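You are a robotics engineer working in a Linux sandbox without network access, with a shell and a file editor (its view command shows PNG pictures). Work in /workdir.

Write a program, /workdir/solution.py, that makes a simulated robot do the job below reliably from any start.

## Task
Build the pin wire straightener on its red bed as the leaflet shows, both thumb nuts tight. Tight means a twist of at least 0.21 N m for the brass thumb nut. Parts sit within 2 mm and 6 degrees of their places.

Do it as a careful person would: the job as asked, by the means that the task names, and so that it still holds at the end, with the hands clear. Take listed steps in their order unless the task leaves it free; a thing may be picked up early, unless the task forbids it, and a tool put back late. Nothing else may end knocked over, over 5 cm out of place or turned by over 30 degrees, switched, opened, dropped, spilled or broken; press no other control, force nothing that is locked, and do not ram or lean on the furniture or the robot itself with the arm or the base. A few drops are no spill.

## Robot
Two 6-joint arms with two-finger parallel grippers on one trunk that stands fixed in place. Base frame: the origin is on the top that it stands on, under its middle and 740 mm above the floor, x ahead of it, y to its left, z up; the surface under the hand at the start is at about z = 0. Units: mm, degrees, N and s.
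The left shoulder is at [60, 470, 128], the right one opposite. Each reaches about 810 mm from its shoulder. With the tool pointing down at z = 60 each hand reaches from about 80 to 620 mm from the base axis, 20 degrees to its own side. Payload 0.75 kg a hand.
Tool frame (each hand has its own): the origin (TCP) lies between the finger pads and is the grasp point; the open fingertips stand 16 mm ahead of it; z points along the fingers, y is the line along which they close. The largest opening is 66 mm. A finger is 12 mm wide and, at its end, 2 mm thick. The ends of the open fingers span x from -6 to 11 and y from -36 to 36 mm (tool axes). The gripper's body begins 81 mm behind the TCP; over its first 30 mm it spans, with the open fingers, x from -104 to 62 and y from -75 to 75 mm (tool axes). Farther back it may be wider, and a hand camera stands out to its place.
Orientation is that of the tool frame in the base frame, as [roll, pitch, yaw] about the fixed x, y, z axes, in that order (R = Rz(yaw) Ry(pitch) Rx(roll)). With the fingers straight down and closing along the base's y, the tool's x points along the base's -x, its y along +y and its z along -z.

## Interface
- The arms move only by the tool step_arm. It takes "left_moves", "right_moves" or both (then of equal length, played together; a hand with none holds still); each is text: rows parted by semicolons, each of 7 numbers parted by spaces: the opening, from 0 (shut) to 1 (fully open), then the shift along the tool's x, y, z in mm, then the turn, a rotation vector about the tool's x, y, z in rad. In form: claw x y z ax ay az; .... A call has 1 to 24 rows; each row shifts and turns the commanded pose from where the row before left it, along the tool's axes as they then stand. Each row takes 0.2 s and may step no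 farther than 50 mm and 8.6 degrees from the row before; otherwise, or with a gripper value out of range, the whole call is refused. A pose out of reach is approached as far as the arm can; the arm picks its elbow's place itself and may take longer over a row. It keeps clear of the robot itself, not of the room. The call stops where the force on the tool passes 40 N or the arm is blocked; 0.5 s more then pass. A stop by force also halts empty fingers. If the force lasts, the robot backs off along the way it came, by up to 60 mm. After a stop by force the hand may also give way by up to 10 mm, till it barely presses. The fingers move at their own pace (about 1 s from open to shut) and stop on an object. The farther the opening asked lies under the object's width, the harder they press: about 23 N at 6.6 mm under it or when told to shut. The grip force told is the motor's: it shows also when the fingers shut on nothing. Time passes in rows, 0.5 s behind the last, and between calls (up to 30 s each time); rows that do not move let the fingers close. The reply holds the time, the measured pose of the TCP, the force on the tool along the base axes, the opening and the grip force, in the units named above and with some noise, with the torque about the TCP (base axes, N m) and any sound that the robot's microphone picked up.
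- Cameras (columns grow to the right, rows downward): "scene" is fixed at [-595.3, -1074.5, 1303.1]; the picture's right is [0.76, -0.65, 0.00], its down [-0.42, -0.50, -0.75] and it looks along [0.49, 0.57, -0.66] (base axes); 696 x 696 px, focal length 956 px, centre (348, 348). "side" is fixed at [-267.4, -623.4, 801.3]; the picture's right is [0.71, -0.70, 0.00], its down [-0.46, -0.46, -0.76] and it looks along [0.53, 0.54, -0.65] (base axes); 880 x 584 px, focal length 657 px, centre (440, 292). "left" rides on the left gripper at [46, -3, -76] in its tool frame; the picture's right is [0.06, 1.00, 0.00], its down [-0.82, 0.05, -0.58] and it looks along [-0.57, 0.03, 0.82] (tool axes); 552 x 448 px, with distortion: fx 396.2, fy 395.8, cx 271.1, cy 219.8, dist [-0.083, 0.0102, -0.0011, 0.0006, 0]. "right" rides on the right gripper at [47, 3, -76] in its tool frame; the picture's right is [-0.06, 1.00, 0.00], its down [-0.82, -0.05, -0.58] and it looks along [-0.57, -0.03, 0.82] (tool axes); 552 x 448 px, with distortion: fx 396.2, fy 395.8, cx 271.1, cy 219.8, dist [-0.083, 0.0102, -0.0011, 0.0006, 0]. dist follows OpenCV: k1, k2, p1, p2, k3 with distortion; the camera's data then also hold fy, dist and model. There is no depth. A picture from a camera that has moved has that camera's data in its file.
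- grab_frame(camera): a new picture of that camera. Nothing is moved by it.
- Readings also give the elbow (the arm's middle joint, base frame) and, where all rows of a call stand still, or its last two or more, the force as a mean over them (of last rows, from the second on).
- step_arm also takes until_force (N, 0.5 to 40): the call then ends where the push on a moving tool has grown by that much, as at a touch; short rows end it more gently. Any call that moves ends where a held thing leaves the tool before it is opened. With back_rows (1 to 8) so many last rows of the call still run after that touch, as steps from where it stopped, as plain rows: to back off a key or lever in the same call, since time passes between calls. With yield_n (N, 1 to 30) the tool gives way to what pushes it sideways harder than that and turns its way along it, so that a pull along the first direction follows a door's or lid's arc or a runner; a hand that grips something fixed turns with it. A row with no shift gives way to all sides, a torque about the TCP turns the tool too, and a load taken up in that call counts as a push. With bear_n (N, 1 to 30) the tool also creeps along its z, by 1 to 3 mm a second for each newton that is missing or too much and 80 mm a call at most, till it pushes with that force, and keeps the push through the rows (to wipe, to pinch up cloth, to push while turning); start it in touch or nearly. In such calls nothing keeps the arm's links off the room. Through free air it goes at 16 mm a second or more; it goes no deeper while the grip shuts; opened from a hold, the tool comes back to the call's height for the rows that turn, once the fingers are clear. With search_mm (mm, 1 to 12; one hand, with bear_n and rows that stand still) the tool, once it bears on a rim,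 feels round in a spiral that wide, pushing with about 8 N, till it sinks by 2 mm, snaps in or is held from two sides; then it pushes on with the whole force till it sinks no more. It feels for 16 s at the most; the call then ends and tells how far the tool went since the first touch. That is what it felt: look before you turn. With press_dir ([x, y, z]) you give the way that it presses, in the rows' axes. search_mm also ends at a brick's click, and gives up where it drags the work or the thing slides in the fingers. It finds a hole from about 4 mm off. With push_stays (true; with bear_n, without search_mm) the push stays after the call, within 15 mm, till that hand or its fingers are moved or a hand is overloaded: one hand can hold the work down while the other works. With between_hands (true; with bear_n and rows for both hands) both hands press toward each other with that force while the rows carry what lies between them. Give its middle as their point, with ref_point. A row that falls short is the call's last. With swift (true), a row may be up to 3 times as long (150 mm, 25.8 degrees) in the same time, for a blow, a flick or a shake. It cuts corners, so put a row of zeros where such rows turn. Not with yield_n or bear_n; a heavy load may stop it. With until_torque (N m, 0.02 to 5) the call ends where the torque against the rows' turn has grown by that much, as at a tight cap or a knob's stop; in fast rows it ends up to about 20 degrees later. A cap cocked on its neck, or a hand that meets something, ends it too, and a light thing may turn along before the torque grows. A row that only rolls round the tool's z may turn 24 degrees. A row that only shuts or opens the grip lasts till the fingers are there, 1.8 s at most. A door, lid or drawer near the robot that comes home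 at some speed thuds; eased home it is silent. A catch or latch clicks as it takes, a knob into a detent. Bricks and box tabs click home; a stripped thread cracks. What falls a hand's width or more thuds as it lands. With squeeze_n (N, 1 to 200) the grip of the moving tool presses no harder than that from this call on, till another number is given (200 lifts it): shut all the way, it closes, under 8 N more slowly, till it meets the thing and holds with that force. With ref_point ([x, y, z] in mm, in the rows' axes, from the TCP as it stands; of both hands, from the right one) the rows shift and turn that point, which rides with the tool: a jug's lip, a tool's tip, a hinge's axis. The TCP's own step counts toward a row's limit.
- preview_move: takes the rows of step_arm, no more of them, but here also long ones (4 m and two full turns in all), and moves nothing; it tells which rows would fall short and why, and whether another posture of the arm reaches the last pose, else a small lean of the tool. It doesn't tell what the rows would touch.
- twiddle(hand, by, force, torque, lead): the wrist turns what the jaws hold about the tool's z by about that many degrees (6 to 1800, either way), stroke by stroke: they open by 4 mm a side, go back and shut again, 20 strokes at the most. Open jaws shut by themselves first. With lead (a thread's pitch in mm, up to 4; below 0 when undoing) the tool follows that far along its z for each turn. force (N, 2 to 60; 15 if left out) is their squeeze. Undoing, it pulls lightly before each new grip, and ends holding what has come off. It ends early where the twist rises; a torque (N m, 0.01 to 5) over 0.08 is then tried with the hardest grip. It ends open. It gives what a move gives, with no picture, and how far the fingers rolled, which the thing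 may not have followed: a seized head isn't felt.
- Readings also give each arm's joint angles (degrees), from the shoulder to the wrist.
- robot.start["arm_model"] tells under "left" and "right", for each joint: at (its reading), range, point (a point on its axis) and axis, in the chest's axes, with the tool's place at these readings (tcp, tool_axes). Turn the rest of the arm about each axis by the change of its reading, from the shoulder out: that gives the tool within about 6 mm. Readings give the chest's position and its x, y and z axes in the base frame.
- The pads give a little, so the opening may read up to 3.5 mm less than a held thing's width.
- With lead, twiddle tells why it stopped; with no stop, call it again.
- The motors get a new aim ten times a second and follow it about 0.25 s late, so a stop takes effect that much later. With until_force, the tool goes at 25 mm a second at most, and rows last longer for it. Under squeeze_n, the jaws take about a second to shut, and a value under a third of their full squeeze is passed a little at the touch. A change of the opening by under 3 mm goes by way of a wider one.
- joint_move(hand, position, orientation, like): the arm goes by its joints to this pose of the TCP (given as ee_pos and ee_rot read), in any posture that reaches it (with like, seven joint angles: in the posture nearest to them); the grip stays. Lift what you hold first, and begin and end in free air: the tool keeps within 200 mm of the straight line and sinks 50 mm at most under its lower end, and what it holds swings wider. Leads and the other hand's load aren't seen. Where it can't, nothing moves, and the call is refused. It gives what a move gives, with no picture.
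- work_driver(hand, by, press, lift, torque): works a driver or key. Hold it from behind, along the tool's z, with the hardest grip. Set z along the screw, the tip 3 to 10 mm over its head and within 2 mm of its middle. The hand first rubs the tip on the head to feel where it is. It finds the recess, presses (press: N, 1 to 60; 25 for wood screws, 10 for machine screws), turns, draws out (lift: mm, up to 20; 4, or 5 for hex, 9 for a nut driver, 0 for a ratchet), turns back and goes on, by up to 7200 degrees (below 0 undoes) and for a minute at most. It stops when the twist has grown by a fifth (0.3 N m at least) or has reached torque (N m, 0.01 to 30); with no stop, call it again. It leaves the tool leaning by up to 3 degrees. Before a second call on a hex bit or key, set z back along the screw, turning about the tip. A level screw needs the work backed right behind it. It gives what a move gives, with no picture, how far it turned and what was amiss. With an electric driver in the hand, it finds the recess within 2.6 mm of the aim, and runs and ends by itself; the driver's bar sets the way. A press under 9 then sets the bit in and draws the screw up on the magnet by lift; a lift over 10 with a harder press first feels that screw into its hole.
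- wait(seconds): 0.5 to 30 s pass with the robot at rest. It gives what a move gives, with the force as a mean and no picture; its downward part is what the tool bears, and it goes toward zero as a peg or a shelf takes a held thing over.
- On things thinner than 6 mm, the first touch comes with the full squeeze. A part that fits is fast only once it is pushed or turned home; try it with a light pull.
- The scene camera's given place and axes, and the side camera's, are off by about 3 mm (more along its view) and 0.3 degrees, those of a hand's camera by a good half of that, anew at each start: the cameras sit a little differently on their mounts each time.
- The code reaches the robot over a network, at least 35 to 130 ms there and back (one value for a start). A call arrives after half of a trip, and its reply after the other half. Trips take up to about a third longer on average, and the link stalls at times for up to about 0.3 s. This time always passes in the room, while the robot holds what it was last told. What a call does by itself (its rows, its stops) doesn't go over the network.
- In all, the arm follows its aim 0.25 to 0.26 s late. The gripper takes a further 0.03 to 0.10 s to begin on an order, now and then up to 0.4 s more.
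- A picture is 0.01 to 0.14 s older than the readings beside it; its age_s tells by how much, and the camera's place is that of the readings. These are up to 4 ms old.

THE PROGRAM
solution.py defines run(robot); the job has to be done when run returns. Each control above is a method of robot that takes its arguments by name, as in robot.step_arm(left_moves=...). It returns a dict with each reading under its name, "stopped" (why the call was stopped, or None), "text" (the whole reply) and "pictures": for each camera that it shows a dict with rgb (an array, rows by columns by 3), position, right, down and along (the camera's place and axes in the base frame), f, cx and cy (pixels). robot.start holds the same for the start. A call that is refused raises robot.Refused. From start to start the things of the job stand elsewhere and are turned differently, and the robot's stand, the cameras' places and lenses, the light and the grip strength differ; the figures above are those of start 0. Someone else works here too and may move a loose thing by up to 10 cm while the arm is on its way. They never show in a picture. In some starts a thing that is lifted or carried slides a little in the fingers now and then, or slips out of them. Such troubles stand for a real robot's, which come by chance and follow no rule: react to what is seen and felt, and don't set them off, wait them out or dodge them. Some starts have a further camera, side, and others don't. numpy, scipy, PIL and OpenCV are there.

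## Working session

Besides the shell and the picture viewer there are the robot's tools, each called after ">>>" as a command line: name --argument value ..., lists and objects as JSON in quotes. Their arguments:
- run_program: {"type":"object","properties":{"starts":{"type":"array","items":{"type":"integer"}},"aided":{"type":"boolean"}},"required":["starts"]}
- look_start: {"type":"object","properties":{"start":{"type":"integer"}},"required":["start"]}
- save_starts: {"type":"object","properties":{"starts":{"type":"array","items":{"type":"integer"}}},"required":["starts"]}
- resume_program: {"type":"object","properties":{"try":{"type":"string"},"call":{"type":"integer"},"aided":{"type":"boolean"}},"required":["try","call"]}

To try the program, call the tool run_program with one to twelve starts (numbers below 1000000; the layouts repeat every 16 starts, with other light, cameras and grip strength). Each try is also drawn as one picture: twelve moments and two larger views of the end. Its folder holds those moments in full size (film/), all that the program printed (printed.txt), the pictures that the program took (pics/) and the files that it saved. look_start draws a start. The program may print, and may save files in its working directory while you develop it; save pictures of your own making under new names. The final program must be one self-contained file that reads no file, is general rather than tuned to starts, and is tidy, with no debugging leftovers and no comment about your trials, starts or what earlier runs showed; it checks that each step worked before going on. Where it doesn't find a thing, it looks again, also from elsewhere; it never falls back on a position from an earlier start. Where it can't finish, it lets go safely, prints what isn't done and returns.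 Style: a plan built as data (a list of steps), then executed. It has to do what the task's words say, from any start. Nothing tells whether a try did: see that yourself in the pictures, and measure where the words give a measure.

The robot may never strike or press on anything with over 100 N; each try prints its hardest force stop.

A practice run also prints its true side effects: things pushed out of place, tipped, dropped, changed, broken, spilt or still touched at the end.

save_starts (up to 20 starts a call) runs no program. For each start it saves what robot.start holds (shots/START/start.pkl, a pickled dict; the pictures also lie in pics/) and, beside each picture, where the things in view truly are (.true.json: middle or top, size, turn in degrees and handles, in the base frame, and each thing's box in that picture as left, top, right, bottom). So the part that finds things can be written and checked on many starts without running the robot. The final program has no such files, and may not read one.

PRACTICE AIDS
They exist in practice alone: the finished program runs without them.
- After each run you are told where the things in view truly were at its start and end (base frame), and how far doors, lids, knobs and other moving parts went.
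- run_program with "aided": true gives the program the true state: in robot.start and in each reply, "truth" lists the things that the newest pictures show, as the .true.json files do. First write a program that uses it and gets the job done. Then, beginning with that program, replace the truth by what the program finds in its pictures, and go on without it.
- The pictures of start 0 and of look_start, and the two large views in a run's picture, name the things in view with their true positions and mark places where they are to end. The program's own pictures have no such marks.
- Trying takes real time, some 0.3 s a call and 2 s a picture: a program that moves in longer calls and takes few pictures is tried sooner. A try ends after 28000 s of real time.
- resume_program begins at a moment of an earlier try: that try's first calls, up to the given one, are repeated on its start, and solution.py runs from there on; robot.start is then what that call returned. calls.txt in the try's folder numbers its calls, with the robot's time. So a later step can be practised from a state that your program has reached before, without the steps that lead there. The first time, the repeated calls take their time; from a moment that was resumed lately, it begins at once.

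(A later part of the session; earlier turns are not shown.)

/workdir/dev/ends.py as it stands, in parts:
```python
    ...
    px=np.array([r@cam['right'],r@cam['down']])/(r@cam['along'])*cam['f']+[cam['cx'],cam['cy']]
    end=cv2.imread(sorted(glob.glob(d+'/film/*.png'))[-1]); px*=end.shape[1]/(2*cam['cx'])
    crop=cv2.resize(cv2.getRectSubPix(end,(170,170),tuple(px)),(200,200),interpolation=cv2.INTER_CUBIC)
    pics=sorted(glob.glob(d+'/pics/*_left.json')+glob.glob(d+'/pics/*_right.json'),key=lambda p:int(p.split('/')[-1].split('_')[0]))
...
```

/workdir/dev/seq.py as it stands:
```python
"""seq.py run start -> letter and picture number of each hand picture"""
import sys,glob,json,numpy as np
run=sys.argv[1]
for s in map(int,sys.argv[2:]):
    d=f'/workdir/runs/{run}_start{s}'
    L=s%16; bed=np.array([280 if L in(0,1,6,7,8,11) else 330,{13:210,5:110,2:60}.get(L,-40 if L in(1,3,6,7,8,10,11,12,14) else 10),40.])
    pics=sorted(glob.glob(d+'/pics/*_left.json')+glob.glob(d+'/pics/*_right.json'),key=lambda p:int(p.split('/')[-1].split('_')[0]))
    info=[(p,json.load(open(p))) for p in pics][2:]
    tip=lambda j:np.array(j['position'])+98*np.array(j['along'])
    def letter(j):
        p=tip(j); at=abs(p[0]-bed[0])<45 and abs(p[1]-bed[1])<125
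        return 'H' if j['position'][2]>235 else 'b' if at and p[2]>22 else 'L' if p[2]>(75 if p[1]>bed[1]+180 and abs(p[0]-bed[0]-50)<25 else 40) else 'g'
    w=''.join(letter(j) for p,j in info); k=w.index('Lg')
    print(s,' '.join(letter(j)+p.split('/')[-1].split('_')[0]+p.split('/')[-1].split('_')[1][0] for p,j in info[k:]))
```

>>> run_program --starts '[173,174,175,176,177,178,179,180,181,182,183,184]'

```text
start 173: the program ran to its end; ended at 1134 s after 1002 calls; force stops 0; side effects: none; picture: runs/045_start173/film.png
truly, at the start (base frame, mm): roller axle middle [380.0, 574.0, 34.0], turned -90.0 degrees; brass spacer middle [553.0, 441.0, 5.0], turned -59.0 degrees; grooved roller middle [208.0, -190.0, 9.0], turned 19.0 degrees; roller axle middle [380.0, 532.0, 34.0], turned -90.0 degrees; brass spacer middle [280.0, 434.0, 5.0], turned 30.0 degrees; grooved roller middle [326.0, -39.0, 9.0], turned 105.0 degrees; roller axle middle [380.0, 490.0, 34.0], turned -90.0 degrees; brass spacer middle [267.0, 312.0, 5.0], turned -112.0 degrees; grooved roller middle [297.0, -134.0, 9.0], turned -37.0 degrees; roller axle middle [380.0, 448.0, 34.0], turned -90.0 degrees; brass spacer middle [252.0, 494.0, 5.0], turned -41.0 degrees; grooved roller middle [250.0, 109.0, 9.0], turned -22.0 degrees; roller axle middle [380.0, 406.0, 34.0], turned -90.0 degrees; brass spacer middle [445.0, 387.0, 5.0], turned 32.0 degrees; grooved roller middle [45.0, 158.0, 9.0], turned 158.0 degrees; black bridge plate middle [400.0, -80.0, 21.0], turned -90.0 degrees
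truly, at the end (base frame, mm): roller axle middle [347.0, 266.0, 32.0], turned -148.0 degrees; brass spacer middle [347.0, 266.0, 25.0], turned -178.0 degrees; grooved roller middle [348.0, 266.0, 38.0], turned 126.0 degrees; roller axle middle [313.0, 238.0, 32.0], turned -150.0 degrees; brass spacer middle [348.0, 210.0, 25.0], turned -6.0 degrees; grooved roller middle [313.0, 182.0, 38.0], turned 172.0 degrees; roller axle middle [347.0, 210.0, 32.0], turned -142.0 degrees; brass spacer middle [348.0, 154.0, 25.0], turned -178.0 degrees; grooved roller middle [348.0, 155.0, 38.0], turned -142.0 degrees; roller axle middle [313.0, 182.0, 32.0], turned -142.0 degrees; brass spacer middle [313.0, 238.0, 25.0], turned -63.0 degrees; grooved roller middle [347.0, 210.0, 38.0], turned 1.0 degrees; roller axle middle [348.0, 155.0, 32.0], turned -124.0 degrees; brass spacer middle [312.0, 182.0, 25.0], turned -58.0 degrees; grooved roller middle [313.0, 238.0, 38.0], turned -120.0 degrees; black bridge plate middle [330.0, 210.0, 51.0], turned -90.0 degrees

start 174: the program ran to its end; ended at 1167 s after 1037 calls; force stops 0; side effects: none; picture: runs/045_start174/film.png
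truly, at the start (base frame, mm): roller axle middle [380.0, 324.0, 34.0], turned -90.0 degrees; brass spacer middle [355.0, 374.0, 5.0], turned 6.0 degrees; grooved roller middle [226.0, -455.0, 9.0], turned -149.0 degrees; roller axle middle [380.0, 282.0, 34.0], turned -90.0 degrees; brass spacer middle [421.0, -185.0, 5.0], turned -118.0 degrees; grooved roller middle [176.0, -282.0, 9.0], turned 17.0 degrees; roller axle middle [380.0, 240.0, 34.0], turned -90.0 degrees; brass spacer middle [156.0, 47.0, 5.0], turned -98.0 degrees; grooved roller middle [217.0, -97.0, 9.0], turned 71.0 degrees; roller axle middle [380.0, 198.0, 34.0], turned -90.0 degrees; brass spacer middle [222.0, 359.0, 5.0], turned -138.0 degrees; grooved roller middle [563.0, -364.0, 9.0], turned 59.0 degrees; roller axle middle [380.0, 156.0, 34.0], turned -90.0 degrees; brass spacer middle [575.0, 232.0, 5.0], turned 5.0 degrees; grooved roller middle [112.0, -79.0, 9.0], turned 68.0 degrees; black bridge plate middle [400.0, -330.0, 21.0], turned -90.0 degrees
truly, at the end (base frame, mm): roller axle middle [347.0, 16.0, 32.0], turned -123.0 degrees; brass spacer middle [348.0, 16.0, 25.0], turned -31.0 degrees; grooved roller middle [347.0, 16.0, 38.0], turned 24.0 degrees; roller axle middle [312.0, -12.0, 32.0], turned -139.0 degrees; brass spacer middle [348.0, -96.0, 25.0], turned -127.0 degrees; grooved roller middle [312.0, -12.0, 38.0], turned -44.0 degrees; roller axle middle [348.0, -40.0, 32.0], turned -146.0 degrees; brass spacer middle [313.0, -68.0, 25.0], turned -112.0 degrees; grooved roller middle [348.0, -40.0, 38.0], turned 3.0 degrees; roller axle middle [312.0, -68.0, 32.0], turned -149.0 degrees; brass spacer middle [313.0, -12.0, 25.0], turned -73.0 degrees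; grooved roller middle [348.0, -96.0, 38.0], turned -84.0 degrees; roller axle middle [348.0, -96.0, 32.0], turned -149.0 degrees; brass spacer middle [348.0, -40.0, 25.0], turned -9.0 degrees; grooved roller middle [312.0, -68.0, 38.0], turned -15.0 degrees; black bridge plate middle [331.0, -40.0, 51.0], turned -90.0 degrees

start 175: the program ran to its end; ended at 1086 s after 1011 calls; force stops 0; side effects: none; picture: runs/045_start175/film.png
truly, at the start (base frame, mm): roller axle middle [380.0, 374.0, 34.0], turned -90.0 degrees; brass spacer middle [225.0, 58.0, 5.0], turned -146.0 degrees; grooved roller middle [121.0, 1.0, 9.0], turned 15.0 degrees; roller axle middle [380.0, 332.0, 34.0], turned -90.0 degrees; brass spacer middle [238.0, 430.0, 5.0], turned -53.0 degrees; grooved roller middle [257.0, -293.0, 9.0], turned 80.0 degrees; roller axle middle [380.0, 290.0, 34.0], turned -90.0 degrees; brass spacer middle [392.0, 157.0, 5.0], turned 172.0 degrees; grooved roller middle [443.0, -37.0, 9.0], turned 32.0 degrees; roller axle middle [380.0, 248.0, 34.0], turned -90.0 degrees; brass spacer middle [423.0, 206.0, 5.0], turned -65.0 degrees; grooved roller middle [224.0, -12.0, 9.0], turned -50.0 degrees; roller axle middle [380.0, 206.0, 34.0], turned -90.0 degrees; brass spacer middle [274.0, 250.0, 5.0], turned -173.0 degrees; grooved roller middle [534.0, -251.0, 9.0], turned 117.0 degrees; black bridge plate middle [400.0, -280.0, 21.0], turned -90.0 degrees
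truly, at the end (base frame, mm): roller axle middle [348.0, 66.0, 32.0], turned -122.0 degrees; brass spacer middle [348.0, -46.0, 25.0], turned -154.0 degrees; grooved roller middle [312.0, 39.0, 38.0], turned 60.0 degrees; roller axle middle [312.0, 38.0, 32.0], turned -110.0 degrees; brass spacer middle [348.0, 66.0, 25.0], turned -92.0 degrees; grooved roller middle [348.0, -45.0, 38.0], turned 150.0 degrees; roller axle middle [347.0, 10.0, 32.0], turned -127.0 degrees; brass spacer middle [313.0, -18.0, 25.0], turned 50.0 degrees; grooved roller middle [347.0, 10.0, 38.0], turned 62.0 degrees; roller axle middle [313.0, -18.0, 32.0], turned -127.0 degrees; brass spacer middle [347.0, 10.0, 25.0], turned 46.0 degrees; grooved roller middle [313.0, -17.0, 38.0], turned -102.0 degrees; roller axle middle [348.0, -46.0, 32.0], turned -125.0 degrees; brass spacer middle [313.0, 38.0, 25.0], turned 179.0 degrees; grooved roller middle [348.0, 67.0, 38.0], turned 177.0 degrees; black bridge plate middle [330.0, 10.0, 51.0], turned -90.0 degrees

start 176: the program ran to its end; ended at 1106 s after 986 calls; force stops 0; side effects: none; picture: runs/045_start176/film.png
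truly, at the start (base frame, mm): roller axle middle [330.0, 374.0, 34.0], turned -90.0 degrees; brass spacer middle [195.0, 315.0, 5.0], turned -106.0 degrees; grooved roller middle [185.0, -158.0, 9.0], turned -65.0 degrees; roller axle middle [330.0, 332.0, 34.0], turned -90.0 degrees; brass spacer middle [183.0, 76.0, 5.0], turned -138.0 degrees; grooved roller middle [421.0, -298.0, 9.0], turned 11.0 degrees; roller axle middle [330.0, 290.0, 34.0], turned -90.0 degrees; brass spacer middle [80.0, 233.0, 5.0], turned -74.0 degrees; grooved roller middle [98.0, -321.0, 9.0], turned 170.0 degrees; roller axle middle [330.0, 248.0, 34.0], turned -90.0 degrees; brass spacer middle [271.0, 338.0, 5.0], turned 104.0 degrees; grooved roller middle [218.0, -348.0, 9.0], turned -75.0 degrees; roller axle middle [330.0, 206.0, 34.0], turned -90.0 degrees; brass spacer middle [345.0, 60.0, 5.0], turned -140.0 degrees; grooved roller middle [110.0, -16.0, 9.0], turned 1.0 degrees; black bridge plate middle [350.0, -280.0, 21.0], turned -90.0 degrees
truly, at the end (base frame, mm): roller axle middle [297.0, 66.0, 32.0], turned -124.0 degrees; brass spacer middle [263.0, 38.0, 25.0], turned -114.0 degrees; grooved roller middle [262.0, -18.0, 38.0], turned -125.0 degrees; roller axle middle [263.0, 38.0, 32.0], turned -123.0 degrees; brass spacer middle [263.0, -18.0, 25.0], turned -122.0 degrees; grooved roller middle [263.0, 38.0, 38.0], turned 116.0 degrees; roller axle middle [298.0, 10.0, 32.0], turned -124.0 degrees; brass spacer middle [298.0, 10.0, 25.0], turned -45.0 degrees; grooved roller middle [297.0, 66.0, 38.0], turned -32.0 degrees; roller axle middle [262.0, -18.0, 32.0], turned -112.0 degrees; brass spacer middle [297.0, 66.0, 25.0], turned 90.0 degrees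; grooved roller middle [298.0, -46.0, 38.0], turned -6.0 degrees; roller axle middle [298.0, -46.0, 32.0], turned -87.0 degrees; brass spacer middle [298.0, -46.0, 25.0], turned -11.0 degrees; grooved roller middle [298.0, 10.0, 38.0], turned 45.0 degrees; black bridge plate middle [280.0, 9.0, 51.0], turned -90.0 degrees

start 177: the program ran to its end; ended at 1168 s after 1070 calls; force stops 0; side effects: none; picture: runs/045_start177/film.png
truly, at the start (base frame, mm): roller axle middle [330.0, 324.0, 34.0], turned -90.0 degrees; brass spacer middle [271.0, 144.0, 5.0], turned -109.0 degrees; grooved roller middle [101.0, -238.0, 9.0], turned 156.0 degrees; roller axle middle [330.0, 282.0, 34.0], turned -90.0 degrees; brass spacer middle [422.0, 221.0, 5.0], turned -99.0 degrees; grooved roller middle [378.0, -128.0, 9.0], turned -108.0 degrees; roller axle middle [330.0, 240.0, 34.0], turned -90.0 degrees; brass spacer middle [521.0, 268.0, 5.0], turned 171.0 degrees; grooved roller middle [156.0, -25.0, 9.0], turned -124.0 degrees; roller axle middle [330.0, 198.0, 34.0], turned -90.0 degrees; brass spacer middle [192.0, 63.0, 5.0], turned 156.0 degrees; grooved roller middle [207.0, -452.0, 9.0], turned 40.0 degrees; roller axle middle [330.0, 156.0, 34.0], turned -90.0 degrees; brass spacer middle [217.0, 170.0, 5.0], turned -12.0 degrees; grooved roller middle [163.0, -156.0, 9.0], turned 146.0 degrees; black bridge plate middle [350.0, -330.0, 21.0], turned -90.0 degrees
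truly, at the end (base frame, mm): roller axle middle [297.0, 16.0, 32.0], turned -127.0 degrees; brass spacer middle [262.0, -68.0, 25.0], turned -165.0 degrees; roller axle middle [262.0, -12.0, 32.0], turned -135.0 degrees; brass spacer middle [262.0, -12.0, 25.0], turned -121.0 degrees; grooved roller middle [298.0, -40.0, 38.0], turned 177.0 degrees; roller axle middle [297.0, -40.0, 32.0], turned -135.0 degrees; grooved roller middle [263.0, -68.0, 38.0], turned 169.0 degrees; roller axle middle [262.0, -68.0, 32.0], turned -147.0 degrees; brass spacer middle [298.0, -96.0, 25.0], turned 140.0 degrees; grooved roller middle [297.0, 16.0, 38.0], turned -100.0 degrees; roller axle middle [298.0, -96.0, 32.0], turned -150.0 degrees; brass spacer middle [298.0, -40.0, 25.0], turned 41.0 degrees; grooved roller middle [262.0, -12.0, 38.0], turned 72.0 degrees; black bridge plate middle [280.0, -41.0, 51.0], turned -90.0 degrees; brass thumb nut middle [280.0, -138.0, 62.0], turned -136.0 degrees; brass thumb nut middle [280.0, 58.0, 62.0], turned 137.0 degrees

start 178: the program ran to its end; ended at 1281 s after 1135 calls; force stops 0; side effects: none; picture: runs/045_start178/film.png
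truly, at the start (base frame, mm): roller axle middle [380.0, 424.0, 34.0], turned -90.0 degrees; brass spacer middle [256.0, 493.0, 5.0], turned -143.0 degrees; grooved roller middle [262.0, 201.0, 9.0], turned -12.0 degrees; roller axle middle [380.0, 382.0, 34.0], turned -90.0 degrees; brass spacer middle [458.0, 102.0, 5.0], turned 75.0 degrees; grooved roller middle [279.0, -152.0, 9.0], turned 108.0 degrees; roller axle middle [380.0, 340.0, 34.0], turned -90.0 degrees; brass spacer middle [251.0, -41.0, 5.0], turned -76.0 degrees; grooved roller middle [241.0, -311.0, 9.0], turned 168.0 degrees; roller axle middle [380.0, 298.0, 34.0], turned -90.0 degrees; brass spacer middle [459.0, 47.0, 5.0], turned -143.0 degrees; grooved roller middle [181.0, -13.0, 9.0], turned 26.0 degrees; roller axle middle [380.0, 256.0, 34.0], turned -90.0 degrees; brass spacer middle [108.0, 204.0, 5.0], turned -74.0 degrees; grooved roller middle [305.0, -219.0, 9.0], turned -86.0 degrees; black bridge plate middle [400.0, -230.0, 21.0], turned -90.0 degrees
truly, at the end (base frame, mm): roller axle middle [347.0, 116.0, 32.0], turned -124.0 degrees; brass spacer middle [347.0, 116.0, 25.0], turned 165.0 degrees; grooved roller middle [347.0, 60.0, 38.0], turned 25.0 degrees; roller axle middle [313.0, 88.0, 32.0], turned -124.0 degrees; brass spacer middle [347.0, 60.0, 25.0], turned 68.0 degrees; grooved roller middle [312.0, 88.0, 38.0], turned 175.0 degrees; roller axle middle [348.0, 60.0, 32.0], turned -124.0 degrees; brass spacer middle [313.0, 32.0, 25.0], turned -22.0 degrees; grooved roller middle [347.0, 116.0, 38.0], turned -11.0 degrees; roller axle middle [313.0, 32.0, 32.0], turned -118.0 degrees; brass spacer middle [348.0, 4.0, 25.0], turned -107.0 degrees;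 grooved roller middle [312.0, 32.0, 38.0], turned 115.0 degrees; roller axle middle [348.0, 4.0, 32.0], turned -125.0 degrees; brass spacer middle [313.0, 88.0, 25.0], turned -44.0 degrees; grooved roller middle [348.0, 4.0, 38.0], turned 154.0 degrees; black bridge plate middle [331.0, 60.0, 51.0], turned -90.0 degrees

start 179: the program ran to its end; ended at 1103 s after 1038 calls; force stops 0; side effects: none; picture: runs/045_start179/film.png
truly, at the start (base frame, mm): roller axle middle [380.0, 324.0, 34.0], turned -90.0 degrees; brass spacer middle [410.0, -46.0, 5.0], turned 67.0 degrees; grooved roller middle [247.0, -90.0, 9.0], turned 65.0 degrees; roller axle middle [380.0, 282.0, 34.0], turned -90.0 degrees; brass spacer middle [323.0, 200.0, 5.0], turned -126.0 degrees; grooved roller middle [129.0, -172.0, 9.0], turned -170.0 degrees; roller axle middle [380.0, 240.0, 34.0], turned -90.0 degrees; brass spacer middle [238.0, 303.0, 5.0], turned 29.0 degrees; grooved roller middle [421.0, -102.0, 9.0], turned 57.0 degrees; roller axle middle [380.0, 198.0, 34.0], turned -90.0 degrees; brass spacer middle [263.0, 53.0, 5.0], turned -25.0 degrees; grooved roller middle [541.0, -357.0, 9.0], turned -178.0 degrees; roller axle middle [380.0, 156.0, 34.0], turned -90.0 degrees; brass spacer middle [103.0, 225.0, 5.0], turned -165.0 degrees; grooved roller middle [62.0, -295.0, 9.0], turned -96.0 degrees; black bridge plate middle [400.0, -330.0, 21.0], turned -90.0 degrees
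truly, at the end (base frame, mm): roller axle middle [348.0, 16.0, 32.0], turned -121.0 degrees; brass spacer middle [347.0, -96.0, 25.0], turned 98.0 degrees; grooved roller middle [312.0, -68.0, 38.0], turned 49.0 degrees; roller axle middle [312.0, -12.0, 32.0], turned -127.0 degrees; brass spacer middle [347.0, -40.0, 25.0], turned -163.0 degrees; grooved roller middle [312.0, -12.0, 38.0], turned 114.0 degrees; roller axle middle [347.0, -40.0, 32.0], turned -142.0 degrees; brass spacer middle [348.0, 16.0, 25.0], turned 14.0 degrees; grooved roller middle [347.0, -40.0, 38.0], turned 95.0 degrees; roller axle middle [312.0, -68.0, 32.0], turned -146.0 degrees; brass spacer middle [312.0, -68.0, 25.0], turned 35.0 degrees; grooved roller middle [347.0, -96.0, 38.0], turned -88.0 degrees; roller axle middle [347.0, -96.0, 32.0], turned -147.0 degrees; brass spacer middle [313.0, -12.0, 25.0], turned -90.0 degrees; grooved roller middle [348.0, 16.0, 38.0], turned 106.0 degrees; black bridge plate middle [330.0, -40.0, 51.0], turned -90.0 degrees

start 180: the program ran to its end; ended at 1205 s after 1140 calls; force stops 0; side effects: none; picture: runs/045_start180/film.png
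truly, at the start (base frame, mm): roller axle middle [380.0, 374.0, 34.0], turned -90.0 degrees; brass spacer middle [262.0, 135.0, 5.0], turned 112.0 degrees; grooved roller middle [336.0, -408.0, 9.0], turned -85.0 degrees; roller axle middle [380.0, 332.0, 34.0], turned -90.0 degrees; brass spacer middle [115.0, 186.0, 5.0], turned -49.0 degrees; grooved roller middle [241.0, -200.0, 9.0], turned -64.0 degrees; roller axle middle [380.0, 290.0, 34.0], turned -90.0 degrees; brass spacer middle [226.0, 221.0, 5.0], turned -137.0 degrees; grooved roller middle [112.0, -79.0, 9.0], turned -153.0 degrees; roller axle middle [380.0, 248.0, 34.0], turned -90.0 degrees; brass spacer middle [337.0, 230.0, 5.0], turned 16.0 degrees; grooved roller middle [249.0, 25.0, 9.0], turned 130.0 degrees; roller axle middle [380.0, 206.0, 34.0], turned -90.0 degrees; brass spacer middle [306.0, 291.0, 5.0], turned -134.0 degrees; grooved roller middle [314.0, -173.0, 9.0], turned 2.0 degrees; black bridge plate middle [400.0, -280.0, 21.0], turned -90.0 degrees
truly, at the end (base frame, mm): roller axle middle [348.0, 66.0, 32.0], turned -122.0 degrees; brass spacer middle [348.0, -46.0, 25.0], turned 59.0 degrees; grooved roller middle [348.0, 66.0, 38.0], turned 7.0 degrees; roller axle middle [313.0, 37.0, 32.0], turned -115.0 degrees; brass spacer middle [313.0, 38.0, 25.0], turned -34.0 degrees; grooved roller middle [348.0, -46.0, 38.0], turned -11.0 degrees; roller axle middle [348.0, 10.0, 32.0], turned -124.0 degrees; brass spacer middle [348.0, 10.0, 25.0], turned -145.0 degrees; grooved roller middle [313.0, 37.0, 38.0], turned -101.0 degrees; roller axle middle [313.0, -18.0, 32.0], turned -126.0 degrees; brass spacer middle [313.0, -18.0, 25.0], turned -45.0 degrees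; grooved roller middle [348.0, 9.0, 38.0], turned 97.0 degrees; roller axle middle [348.0, -46.0, 32.0], turned -138.0 degrees; brass spacer middle [347.0, 65.0, 25.0], turned -148.0 degrees; grooved roller middle [313.0, -18.0, 38.0], turned -29.0 degrees; black bridge plate middle [330.0, 9.0, 51.0], turned -90.0 degrees

start 181: the program ran to its end; ended at 1295 s after 1156 calls; force stops 0; side effects: none; picture: runs/045_start181/film.png
truly, at the start (base frame, mm): roller axle middle [380.0, 474.0, 34.0], turned -90.0 degrees; brass spacer middle [416.0, 345.0, 5.0], turned -18.0 degrees; grooved roller middle [174.0, 153.0, 9.0], turned -57.0 degrees; roller axle middle [380.0, 432.0, 34.0], turned -90.0 degrees; brass spacer middle [398.0, 258.0, 5.0], turned 130.0 degrees; grooved roller middle [179.0, -105.0, 9.0], turned -38.0 degrees; roller axle middle [380.0, 390.0, 34.0], turned -90.0 degrees; brass spacer middle [58.0, 187.0, 5.0], turned 1.0 degrees; grooved roller middle [171.0, -292.0, 9.0], turned 103.0 degrees; roller axle middle [380.0, 348.0, 34.0], turned -90.0 degrees; brass spacer middle [236.0, 323.0, 5.0], turned -61.0 degrees; grooved roller middle [186.0, -186.0, 9.0], turned 91.0 degrees; roller axle middle [380.0, 306.0, 34.0], turned -90.0 degrees; brass spacer middle [453.0, 82.0, 5.0], turned 49.0 degrees; grooved roller middle [295.0, -162.0, 9.0], turned -48.0 degrees; black bridge plate middle [400.0, -180.0, 21.0], turned -90.0 degrees
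truly, at the end (base frame, mm): roller axle middle [347.0, 166.0, 32.0], turned -132.0 degrees; brass spacer middle [312.0, 138.0, 25.0], turned -70.0 degrees; grooved roller middle [348.0, 109.0, 38.0], turned 12.0 degrees; roller axle middle [312.0, 138.0, 32.0], turned -137.0 degrees; grooved roller middle [313.0, 82.0, 38.0], turned 45.0 degrees; roller axle middle [348.0, 110.0, 32.0], turned -127.0 degrees; brass spacer middle [348.0, 166.0, 25.0], turned 46.0 degrees; grooved roller middle [347.0, 165.0, 38.0], turned -85.0 degrees; roller axle middle [313.0, 82.0, 32.0], turned -124.0 degrees; grooved roller middle [348.0, 55.0, 38.0], turned -67.0 degrees; roller axle middle [348.0, 54.0, 32.0], turned -111.0 degrees; brass spacer middle [348.0, 55.0, 25.0], turned 34.0 degrees; grooved roller middle [312.0, 138.0, 38.0], turned 4.0 degrees; black bridge plate middle [330.0, 110.0, 51.0], turned -90.0 degrees; brass thumb nut middle [330.0, 12.0, 62.0], turned -21.0 degrees; brass thumb nut middle [330.0, 208.0, 62.0], turned -104.0 degrees

start 182: the program ran to its end; ended at 1429 s after 1326 calls; force stops 0; side effects: none; picture: runs/045_start182/film.png
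truly, at the start (base frame, mm): roller axle middle [330.0, 324.0, 34.0], turned -90.0 degrees; brass spacer middle [361.0, 302.0, 5.0], turned -179.0 degrees; grooved roller middle [158.0, -83.0, 9.0], turned 54.0 degrees; roller axle middle [330.0, 282.0, 34.0], turned -90.0 degrees; brass spacer middle [195.0, 104.0, 5.0], turned 128.0 degrees; grooved roller middle [150.0, -159.0, 9.0], turned 35.0 degrees; roller axle middle [330.0, 240.0, 34.0], turned -90.0 degrees; brass spacer middle [205.0, 289.0, 5.0], turned 120.0 degrees; grooved roller middle [57.0, -267.0, 9.0], turned -173.0 degrees; roller axle middle [330.0, 198.0, 34.0], turned -90.0 degrees; brass spacer middle [58.0, 96.0, 5.0], turned -151.0 degrees; grooved roller middle [496.0, -258.0, 9.0], turned -175.0 degrees; roller axle middle [330.0, 156.0, 34.0], turned -90.0 degrees; brass spacer middle [376.0, 128.0, 5.0], turned -60.0 degrees; grooved roller middle [180.0, -268.0, 9.0], turned -152.0 degrees; black bridge plate middle [350.0, -330.0, 21.0], turned -90.0 degrees
truly, at the end (base frame, mm): roller axle middle [298.0, 16.0, 32.0], turned -121.0 degrees; grooved roller middle [297.0, -40.0, 38.0], turned -21.0 degrees; roller axle middle [262.0, -12.0, 32.0], turned -135.0 degrees; brass spacer middle [298.0, -96.0, 25.0], turned 120.0 degrees; grooved roller middle [263.0, -69.0, 38.0], turned -25.0 degrees; roller axle middle [297.0, -40.0, 32.0], turned -134.0 degrees; brass spacer middle [262.0, -12.0, 25.0], turned 143.0 degrees; grooved roller middle [297.0, 15.0, 38.0], turned 157.0 degrees; roller axle middle [263.0, -68.0, 32.0], turned 131.0 degrees; brass spacer middle [297.0, -40.0, 25.0], turned 179.0 degrees; grooved roller middle [298.0, -96.0, 38.0], turned -10.0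 degrees; roller axle middle [298.0, -96.0, 32.0], turned -146.0 degrees; brass spacer middle [263.0, -68.0, 25.0], turned -98.0 degrees; grooved roller middle [262.0, -12.0, 38.0], turned 156.0 degrees; black bridge plate middle [280.0, -41.0, 51.0], turned -90.0 degrees; brass thumb nut middle [280.0, 58.0, 62.0], turned 23.0 degrees

start 183: the program ran to its end; ended at 1514 s after 1268 calls; force stops 1, the hardest at 57 N; side effects: none; picture: runs/045_start183/film.png
truly, at the start (base frame, mm): roller axle middle [330.0, 324.0, 34.0], turned -90.0 degrees; brass spacer middle [398.0, 63.0, 5.0], turned -50.0 degrees; grooved roller middle [412.0, -36.0, 9.0], turned -88.0 degrees; roller axle middle [330.0, 282.0, 34.0], turned -90.0 degrees; brass spacer middle [107.0, 208.0, 5.0], turned -130.0 degrees; grooved roller middle [33.0, -98.0, 9.0], turned 163.0 degrees; roller axle middle [330.0, 240.0, 34.0], turned -90.0 degrees; brass spacer middle [171.0, -104.0, 5.0], turned 59.0 degrees; grooved roller middle [235.0, -273.0, 9.0], turned 117.0 degrees; roller axle middle [330.0, 198.0, 34.0], turned -90.0 degrees; brass spacer middle [272.0, 385.0, 5.0], turned -5.0 degrees; grooved roller middle [389.0, -108.0, 9.0], turned -36.0 degrees; roller axle middle [330.0, 156.0, 34.0], turned -90.0 degrees; brass spacer middle [187.0, -156.0, 5.0], turned -29.0 degrees; grooved roller middle [193.0, -402.0, 9.0], turned -137.0 degrees; black bridge plate middle [350.0, -330.0, 21.0], turned -90.0 degrees
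truly, at the end (base frame, mm): roller axle middle [297.0, 16.0, 32.0], turned -123.0 degrees; brass spacer middle [298.0, -40.0, 25.0], turned -49.0 degrees; grooved roller middle [263.0, -69.0, 38.0], turned -117.0 degrees; roller axle middle [263.0, -12.0, 32.0], turned -135.0 degrees; brass spacer middle [263.0, -12.0, 25.0], turned -114.0 degrees; grooved roller middle [263.0, -12.0, 38.0], turned 89.0 degrees; roller axle middle [297.0, -40.0, 32.0], turned -135.0 degrees; brass spacer middle [298.0, -96.0, 25.0], turned -143.0 degrees; grooved roller middle [297.0, -96.0, 38.0], turned -175.0 degrees; roller axle middle [263.0, -68.0, 32.0], turned -134.0 degrees; brass spacer middle [297.0, 16.0, 25.0], turned -43.0 degrees; grooved roller middle [297.0, -40.0, 38.0], turned -80.0 degrees; roller axle middle [298.0, -96.0, 32.0], turned -129.0 degrees; brass spacer middle [263.0, -68.0, 25.0], turned -70.0 degrees; grooved roller middle [297.0, 16.0, 38.0], turned 51.0 degrees; black bridge plate middle [280.0, -40.0, 51.0], turned -90.0 degrees

start 184: the program ran to its end; ended at 1293 s after 1144 calls; force stops 0; side effects: none; picture: runs/045_start184/film.png
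truly, at the start (base frame, mm): roller axle middle [330.0, 324.0, 34.0], turned -90.0 degrees; brass spacer middle [221.0, 92.0, 5.0], turned 177.0 degrees; grooved roller middle [84.0, -337.0, 9.0], turned 152.0 degrees; roller axle middle [330.0, 282.0, 34.0], turned -90.0 degrees; brass spacer middle [205.0, 52.0, 5.0], turned 16.0 degrees; grooved roller middle [190.0, -50.0, 9.0], turned -134.0 degrees; roller axle middle [330.0, 240.0, 34.0], turned -90.0 degrees; brass spacer middle [225.0, 136.0, 5.0], turned -127.0 degrees; grooved roller middle [270.0, -199.0, 9.0], turned -88.0 degrees; roller axle middle [330.0, 198.0, 34.0], turned -90.0 degrees; brass spacer middle [90.0, -117.0, 5.0], turned 168.0 degrees; grooved roller middle [172.0, -371.0, 9.0], turned 86.0 degrees; roller axle middle [330.0, 156.0, 34.0], turned -90.0 degrees; brass spacer middle [144.0, 5.0, 5.0], turned -29.0 degrees; grooved roller middle [359.0, -161.0, 9.0], turned -68.0 degrees; black bridge plate middle [350.0, -330.0, 21.0], turned -90.0 degrees
truly, at the end (base frame, mm): roller axle middle [297.0, 16.0, 32.0], turned -124.0 degrees; brass spacer middle [297.0, -40.0, 25.0], turned 139.0 degrees; grooved roller middle [297.0, 16.0, 38.0], turned -149.0 degrees; roller axle middle [263.0, -12.0, 32.0], turned -129.0 degrees; brass spacer middle [298.0, -96.0, 25.0], turned 39.0 degrees; grooved roller middle [297.0, -41.0, 38.0], turned 160.0 degrees; roller axle middle [298.0, -40.0, 32.0], turned -132.0 degrees; brass spacer middle [263.0, -13.0, 25.0], turned -122.0 degrees; grooved roller middle [263.0, -68.0, 38.0], turned -169.0 degrees; roller axle middle [263.0, -68.0, 32.0], turned -145.0 degrees; brass spacer middle [297.0, 16.0, 25.0], turned 146.0 degrees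; grooved roller middle [298.0, -97.0, 38.0], turned 162.0 degrees; roller axle middle [298.0, -96.0, 32.0], turned -146.0 degrees; brass spacer middle [262.0, -68.0, 25.0], turned -53.0 degrees; grooved roller middle [263.0, -13.0, 38.0], turned -82.0 degrees; black bridge plate middle [281.0, -41.0, 51.0], turned -90.0 degrees
```

```bash
cd /workdir; cat runs/045_*/printed.txt | wc -c; sed -i "s#px\*=end.shape\[1\]/(2\*cam\['cx'\])#px=px*end.shape[0]/(2*cam['cy'])+[(end.shape[1]-end.shape[0]*cam['cx']/cam['cy'])/2,0]#; s#(170,170)#(100,100)#" dev/ends.py; python3 dev/ends.py 045; python3 dev/seq.py 045 183; cat dev/around.py
```

```text
0
173 LgbbLgbbLgbbLgbbLgbbLgbbLgbbLgbbLgbbLgbbLgbbLgbbLgbbLgbbLgbbLgLgbbLLgbbbbbbbbbbbLgbbbbbbbbbbb []
174 LgbbLgbbLgbbLgbbLgbbLgbbLgbbLgbbLgbbLgbbLgbbLgbbLgbbLgbbLgbbLgbbLLgbbbbbbbbbbbLgbbbbbbbbbbb []
175 LgbbLgbbLgbbLgbbbLgbbLgbbLgbbLgbbLgbbLgbbLgbbLgHLgbbLgbbLgbbbLgbbLgbbbLgbbbbbbbbbbbLgbbbbbbbbbbb ['602_right']
176 LgbbLgbbLgbbLgbbLgbbLgbbLgbbLgbbLgbbbLgbbLgbbLgbbLgbbLgbbLgbbLgbbbLgbHHHLgbbbbbbbbbbLgbbbbbbbbbbb ['802_right']
177 LgbbLgbbbbLgbbLgbbLgbbLgbbLgbbLgbbbLgbbLgbbLgbbLgbbLgbbLgbbLgbbLgbbbLgbbbbbbbbbbbbLgbbbbbbbbbbb []
178 LgbbbLgbbLgbbLgbbLgbbLLHLgbbLgbbLgbbLgbbLgbbLgbbLgbbLgbbLgbbLgbbLgLgbbbbLLgbbbbbbbbbbbLgbbbbbbbbbbb ['417_right']
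179 LgbbbbbLgbbLgbbLgbbLgbbLgbbLgbbLgbbLgbbLgbbLgbbLgbbLgbbLgbbLgbbLgbbbLgbbbbbbbbbbbLgbbbbbbbbbb []
180 LgbbLgbbLgbbLgbbbbbbHbHbbbbbbbLgbbLgbbLgbbLgbbLgbbLgbbLgbbLgbbLgbbLgbbLgbbLgbbbLgHLgbbbbbbbbbbbLgHLgbbbbbbbbbbbbb ['304_left', '311_left', '905_right', '1051_right']
181 LgbbLgbbbLgbbLgbbLgbbLgbbLgbbLgbbLgbbLgbbLgbbLgbbLgbbbLgbbLgbbLgLgbbbLLgbbbbbbbbbbbbLgbbbbbbbbbbb []
182 LgbbLgbbbbbbbbbbbbbbbbbbbbbbbbbbbbbbHbbbbbbLgbbLgbbLgbbLgbbLgbbLgbbLgbbLgbbLgbbLgbbLgbbLgbbLgbbLgbbbLgHLLgLgbbbbbbbbbbbLgbbbbbbbbbbbb ['414_left', '1066_right']
183 LgbbbHLLbbbHLLbbbbHLLLgLgbbLgbbLgbbLgbbLgbbLHLgbbLgbbLgbbLgbbLgbbLgbbLgbbLgbbLgbbLLgHLgbbLgbbbbbbbLgbHHHLLLgLgbbbbbbbbbbbLgbbbbbbbbbbbb ['153_left', '186_right', '220_left', '481_right', '885_right', '1038_right']
184 LgbbLgbbLgbbLgbbLgbbLgbbLgbbLgbbLgbbLgbbLgbbLgbbLgbbLgHLgbbLHLgbbLgbbbbbLgHLLLgLgbbbbbbbbbbLgbbbbbbbbbbb ['742_right', '786_right', '908_right']
183 L122l g137l b143l b146l b150l H153l L157l L160l b166r b177r b183r H186r L190r L193r b199l b209l b213l b217l H220l L223l L227l L230l g242l L266r g280r b287r b305r L310l g324l b330l b346l L349l g363l b369l b386l L389l g401l b409l b433l L437l g450l b456l b474l L478r H481r L486r g497r b502r b524r L528r g538r b543r b565r L569l g581l b585l b607l L611l g622l b626l b646l L650l g662l b666l b687l L692r g706r b710r b733r L736r g748r b752r b772r L776r g789r b793r b811r L814r g828r b832r b851r L854r L868r g880r H885r L888r g901r b906r b928r L931r g941r b945r b955r b964r b977r b989r b1002r b1015r L1018r g1030r b1035r H1038r H1041r H1044r L1047r L1050r L1054r g1065r L1085r g1098r b1102r b1116r b1120r b1132r b1139r b1147r b1155r b1163r b1171r b1179r b1193r L1199l g1211l b1215l b1229l b1233l b1248l b1258l b1268l b1277l b1287l b1296l b1303l b1319l b1328l
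"""around.py run start:call[:before:after] ... -> one row of pictures for each"""
import sys,glob,cv2,numpy as np
rows=[]
for a in sys.argv[2:]:
    s,c,*r=map(int,a.split(':')); b,f=r or (2,3)
    pics=sorted(glob.glob(f'/workdir/runs/{sys.argv[1]}_start{s}/pics/*.png'),key=lambda p:int(p.split('/')[-1].split('_')[0]))
    n=[int(p.split('/')[-1].split('_')[0]) for p in pics]; i=int(np.searchsorted(n,c)); row=[]
    for k in range(i-b,i+f):
        t=cv2.resize(cv2.imread(pics[k]),(276,224),interpolation=cv2.INTER_AREA); cv2.putText(t,f'{s}/{n[k]}',(4,16),0,.5,(0,255,255),1); row.append(t)
    rows.append(np.hstack(row))
w=max(r.shape[1] for r in rows)
cv2.imwrite('/workdir/v/a.png',np.vstack([np.pad(r,((0,0),(0,w-r.shape[1]),(0,0))) for r in rows]))
```

View /workdir/v/a.png

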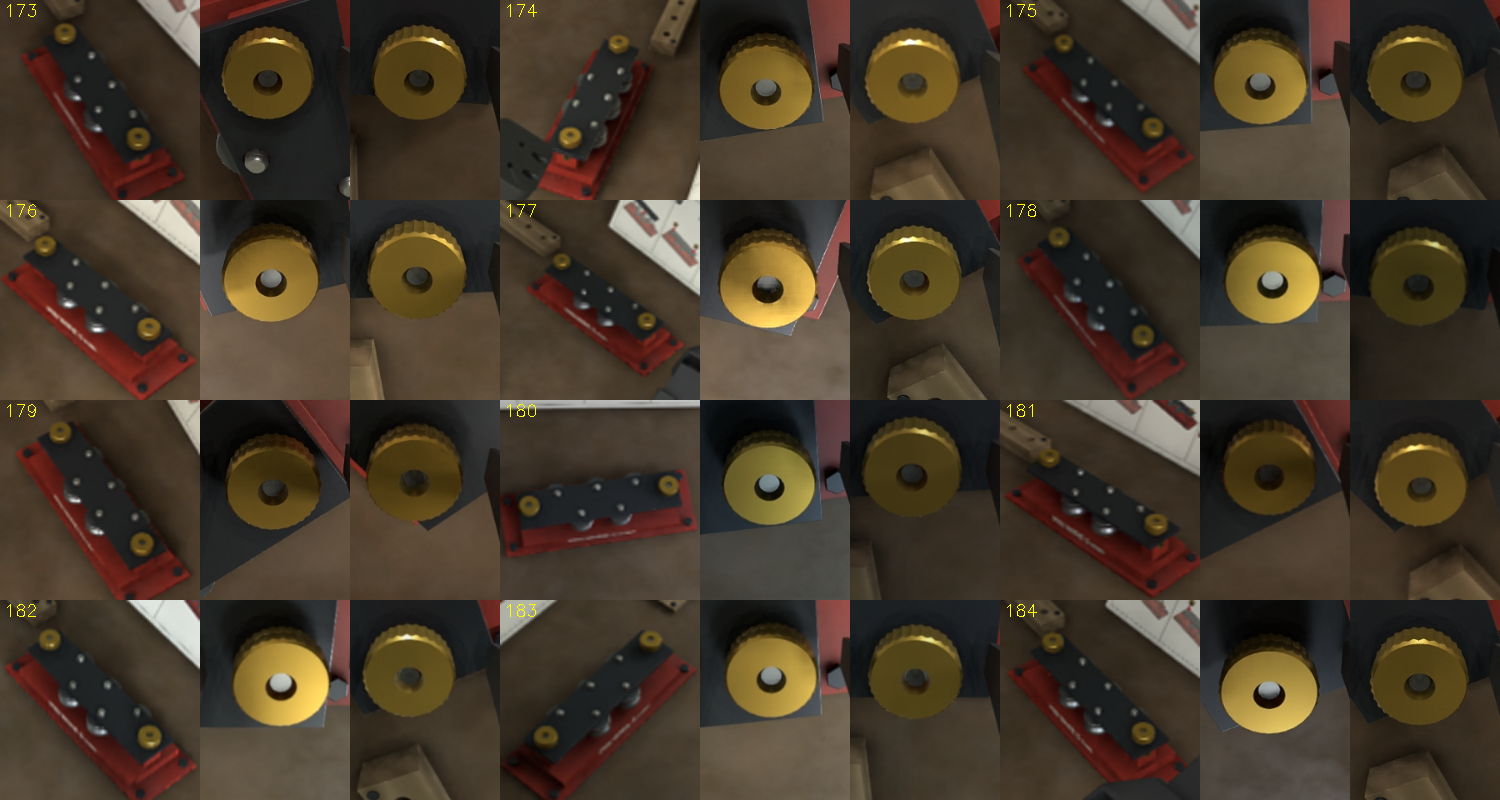

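```bash
cd /workdir && python3 dev/seq.py 045 180 182 | cut -c1-330; python3 dev/around.py 045 183:122:0:6 183:157:0:6 183:193:0:6 183:223:0:6
```

```text
180 L103l g117l b124l b149l L153l g167l b177l b191l L194l g208l b218l b244l L247l g261l b267l b273l b276l b280l b284l b301l H304l b308l H311l b314l b318l b322r b336r b342r b356r b371r L376l g390l b399l b417l L420l g431l b435l b455l L458l g469l b474l b494l L497l g509l b513l b536l L539l g550l b554l b584l L587l g599l b603l b623l L6
182 L147l g161l b169l b185l L188l g201l b208l b226l b230l b234l b245l b252l b259l b263l b267l b282l b287l b291l b296l b300l b319l b324l b329l b333l b337l b356l b361l b365l b370l b374l b396l b399l b403l b405l b408l b411l H414l b417l b421l b424l b435l b443l b462l L467l g480l b487l b504l L507l g521l b527l b547l L550l g563l b571l b5
```

View /workdir/v/a.png

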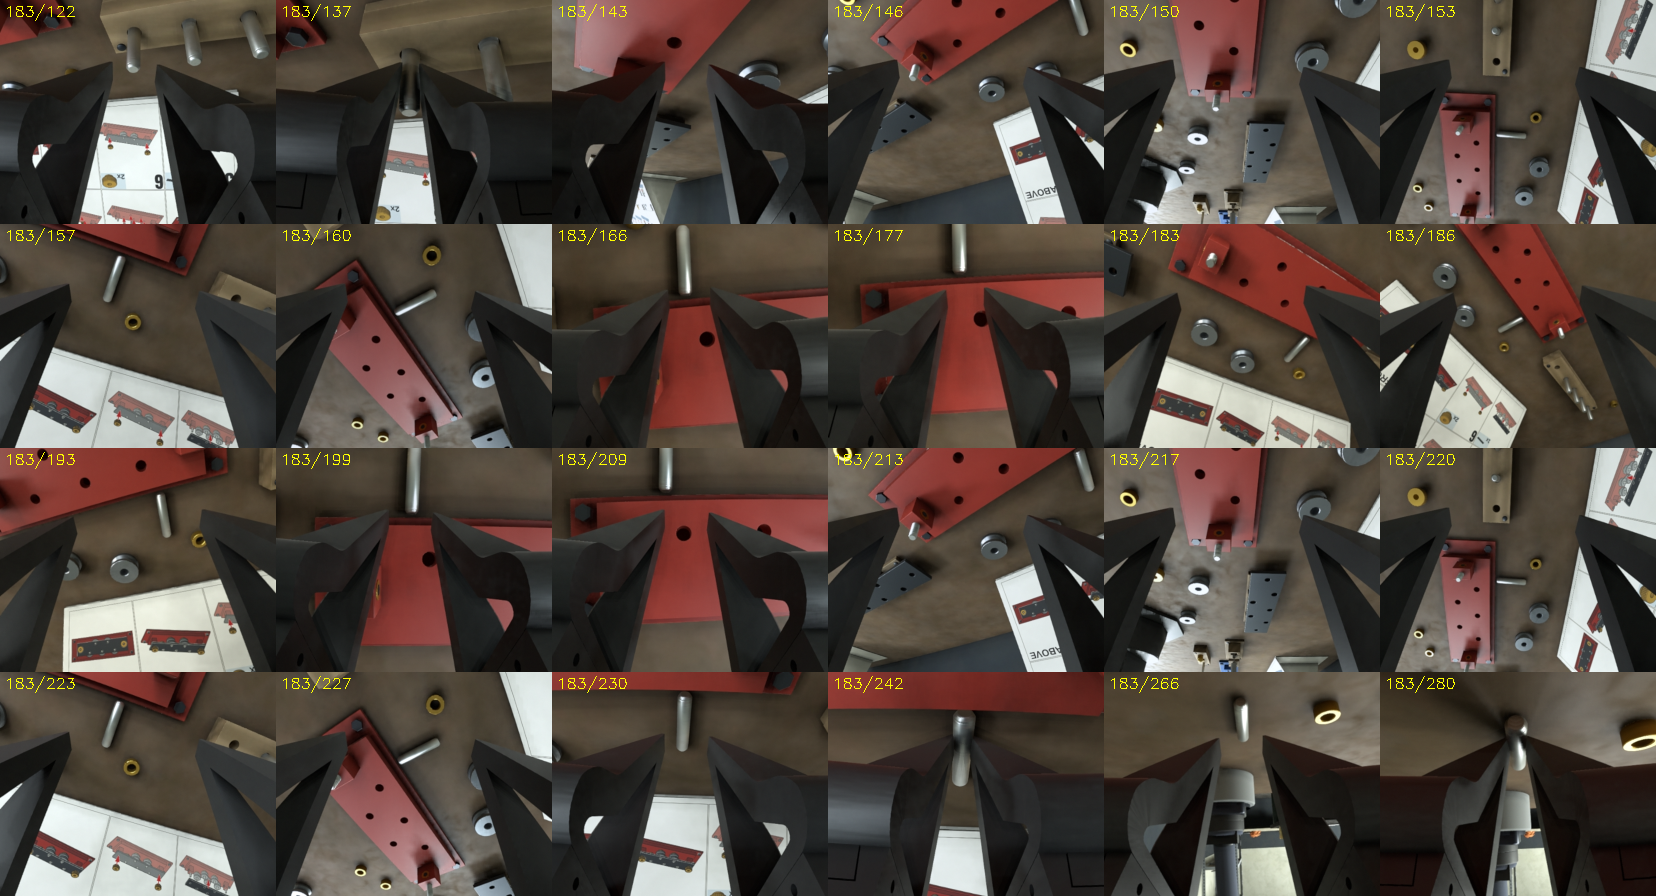

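```bash
cd /workdir && python3 dev/around.py 045 180:261:0:6 180:301:0:6 182:201:0:6 182:374:0:6 182:414:0:6
```

```text
(no output)
```

View /workdir/v/a.png

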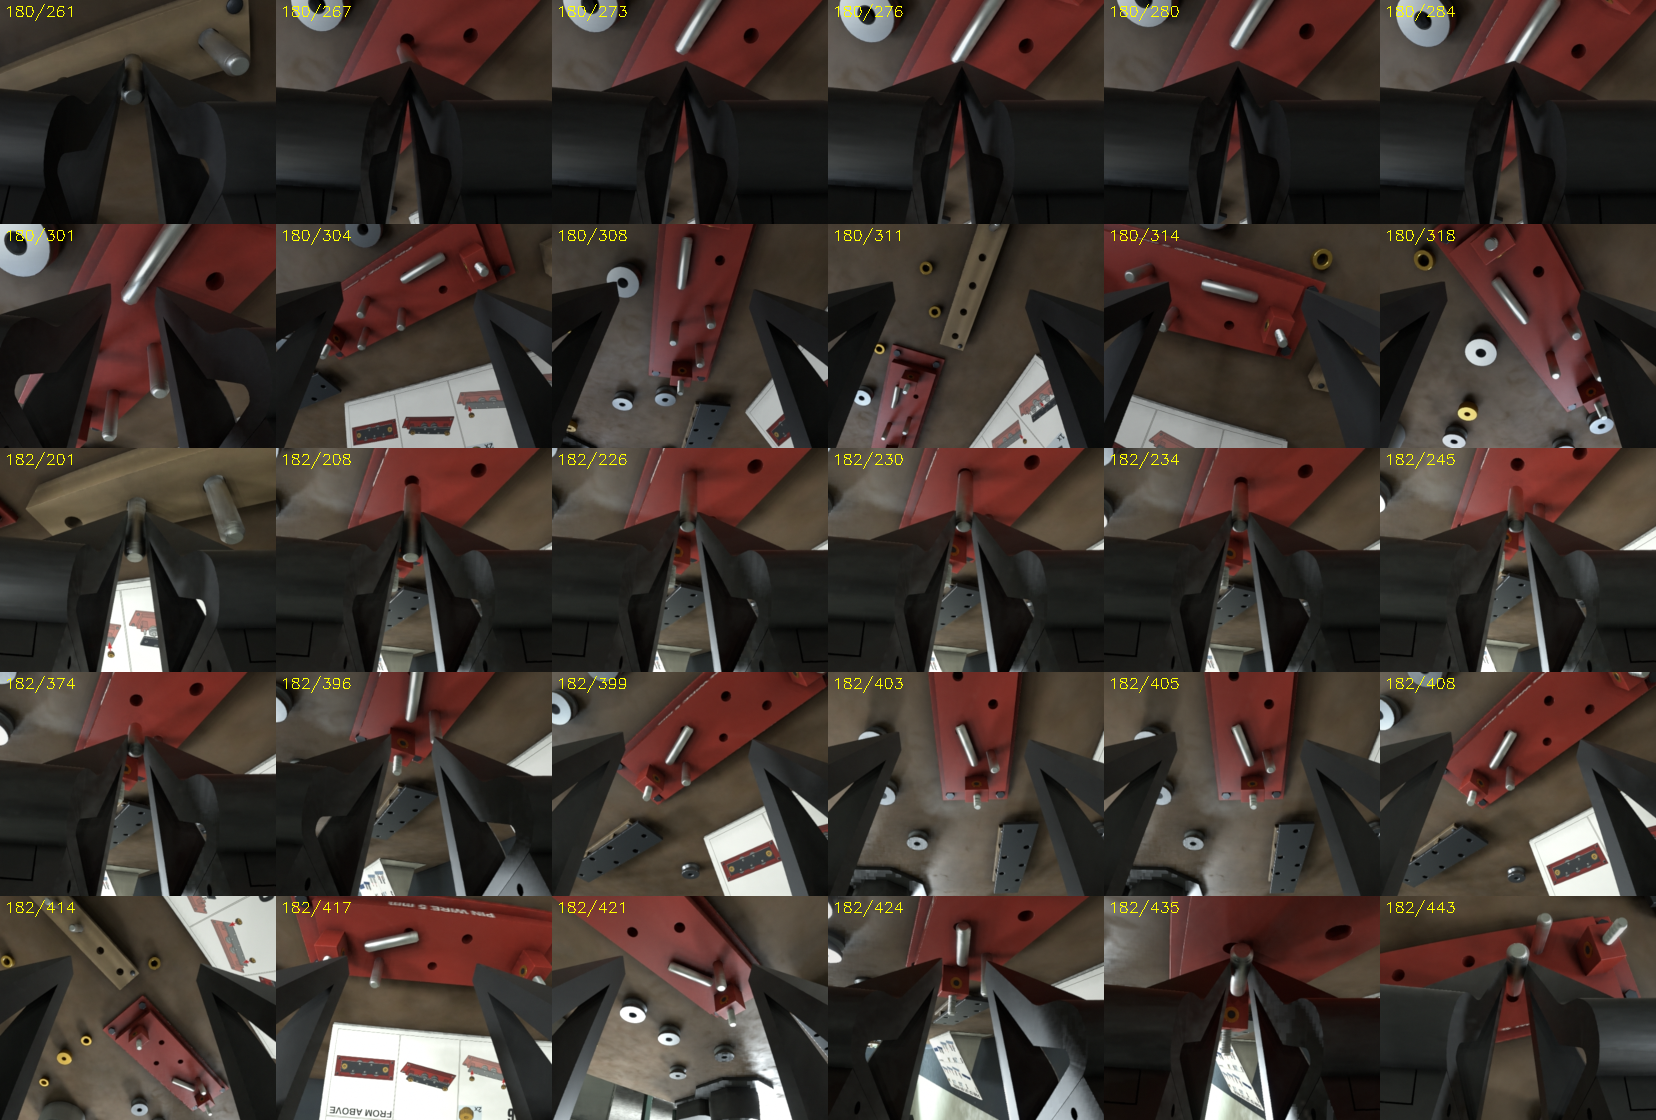

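```bash
cd /workdir && python3 dev/around.py 045 183:945:0:7 183:1038:2:5 176:802:2:5 182:1066:2:5 184:908:2:5 && cp v/a.png v/b.png; python3 dev/around.py 045 175:602:2:2 178:417:2:2 180:905:2:2 180:1051:2:2 183:481:2:2 183:885:2:2 184:742:2:2 184:786:2:2 && python3 -c "
import cv2,numpy as np
a=cv2.imread('v/a.png'); h=a.shape[0]//2; cv2.imwrite('v/a.png',cv2.resize(np.hstack([a[:h],a[h:]]),None,fx=.8,fy=.8,interpolation=cv2.INTER_AREA))
cv2.imwrite('v/b.png',cv2.resize(cv2.imread('v/b.png'),None,fx=.85,fy=.85,interpolation=cv2.INTER_AREA))"
```

```text
(no output)
```

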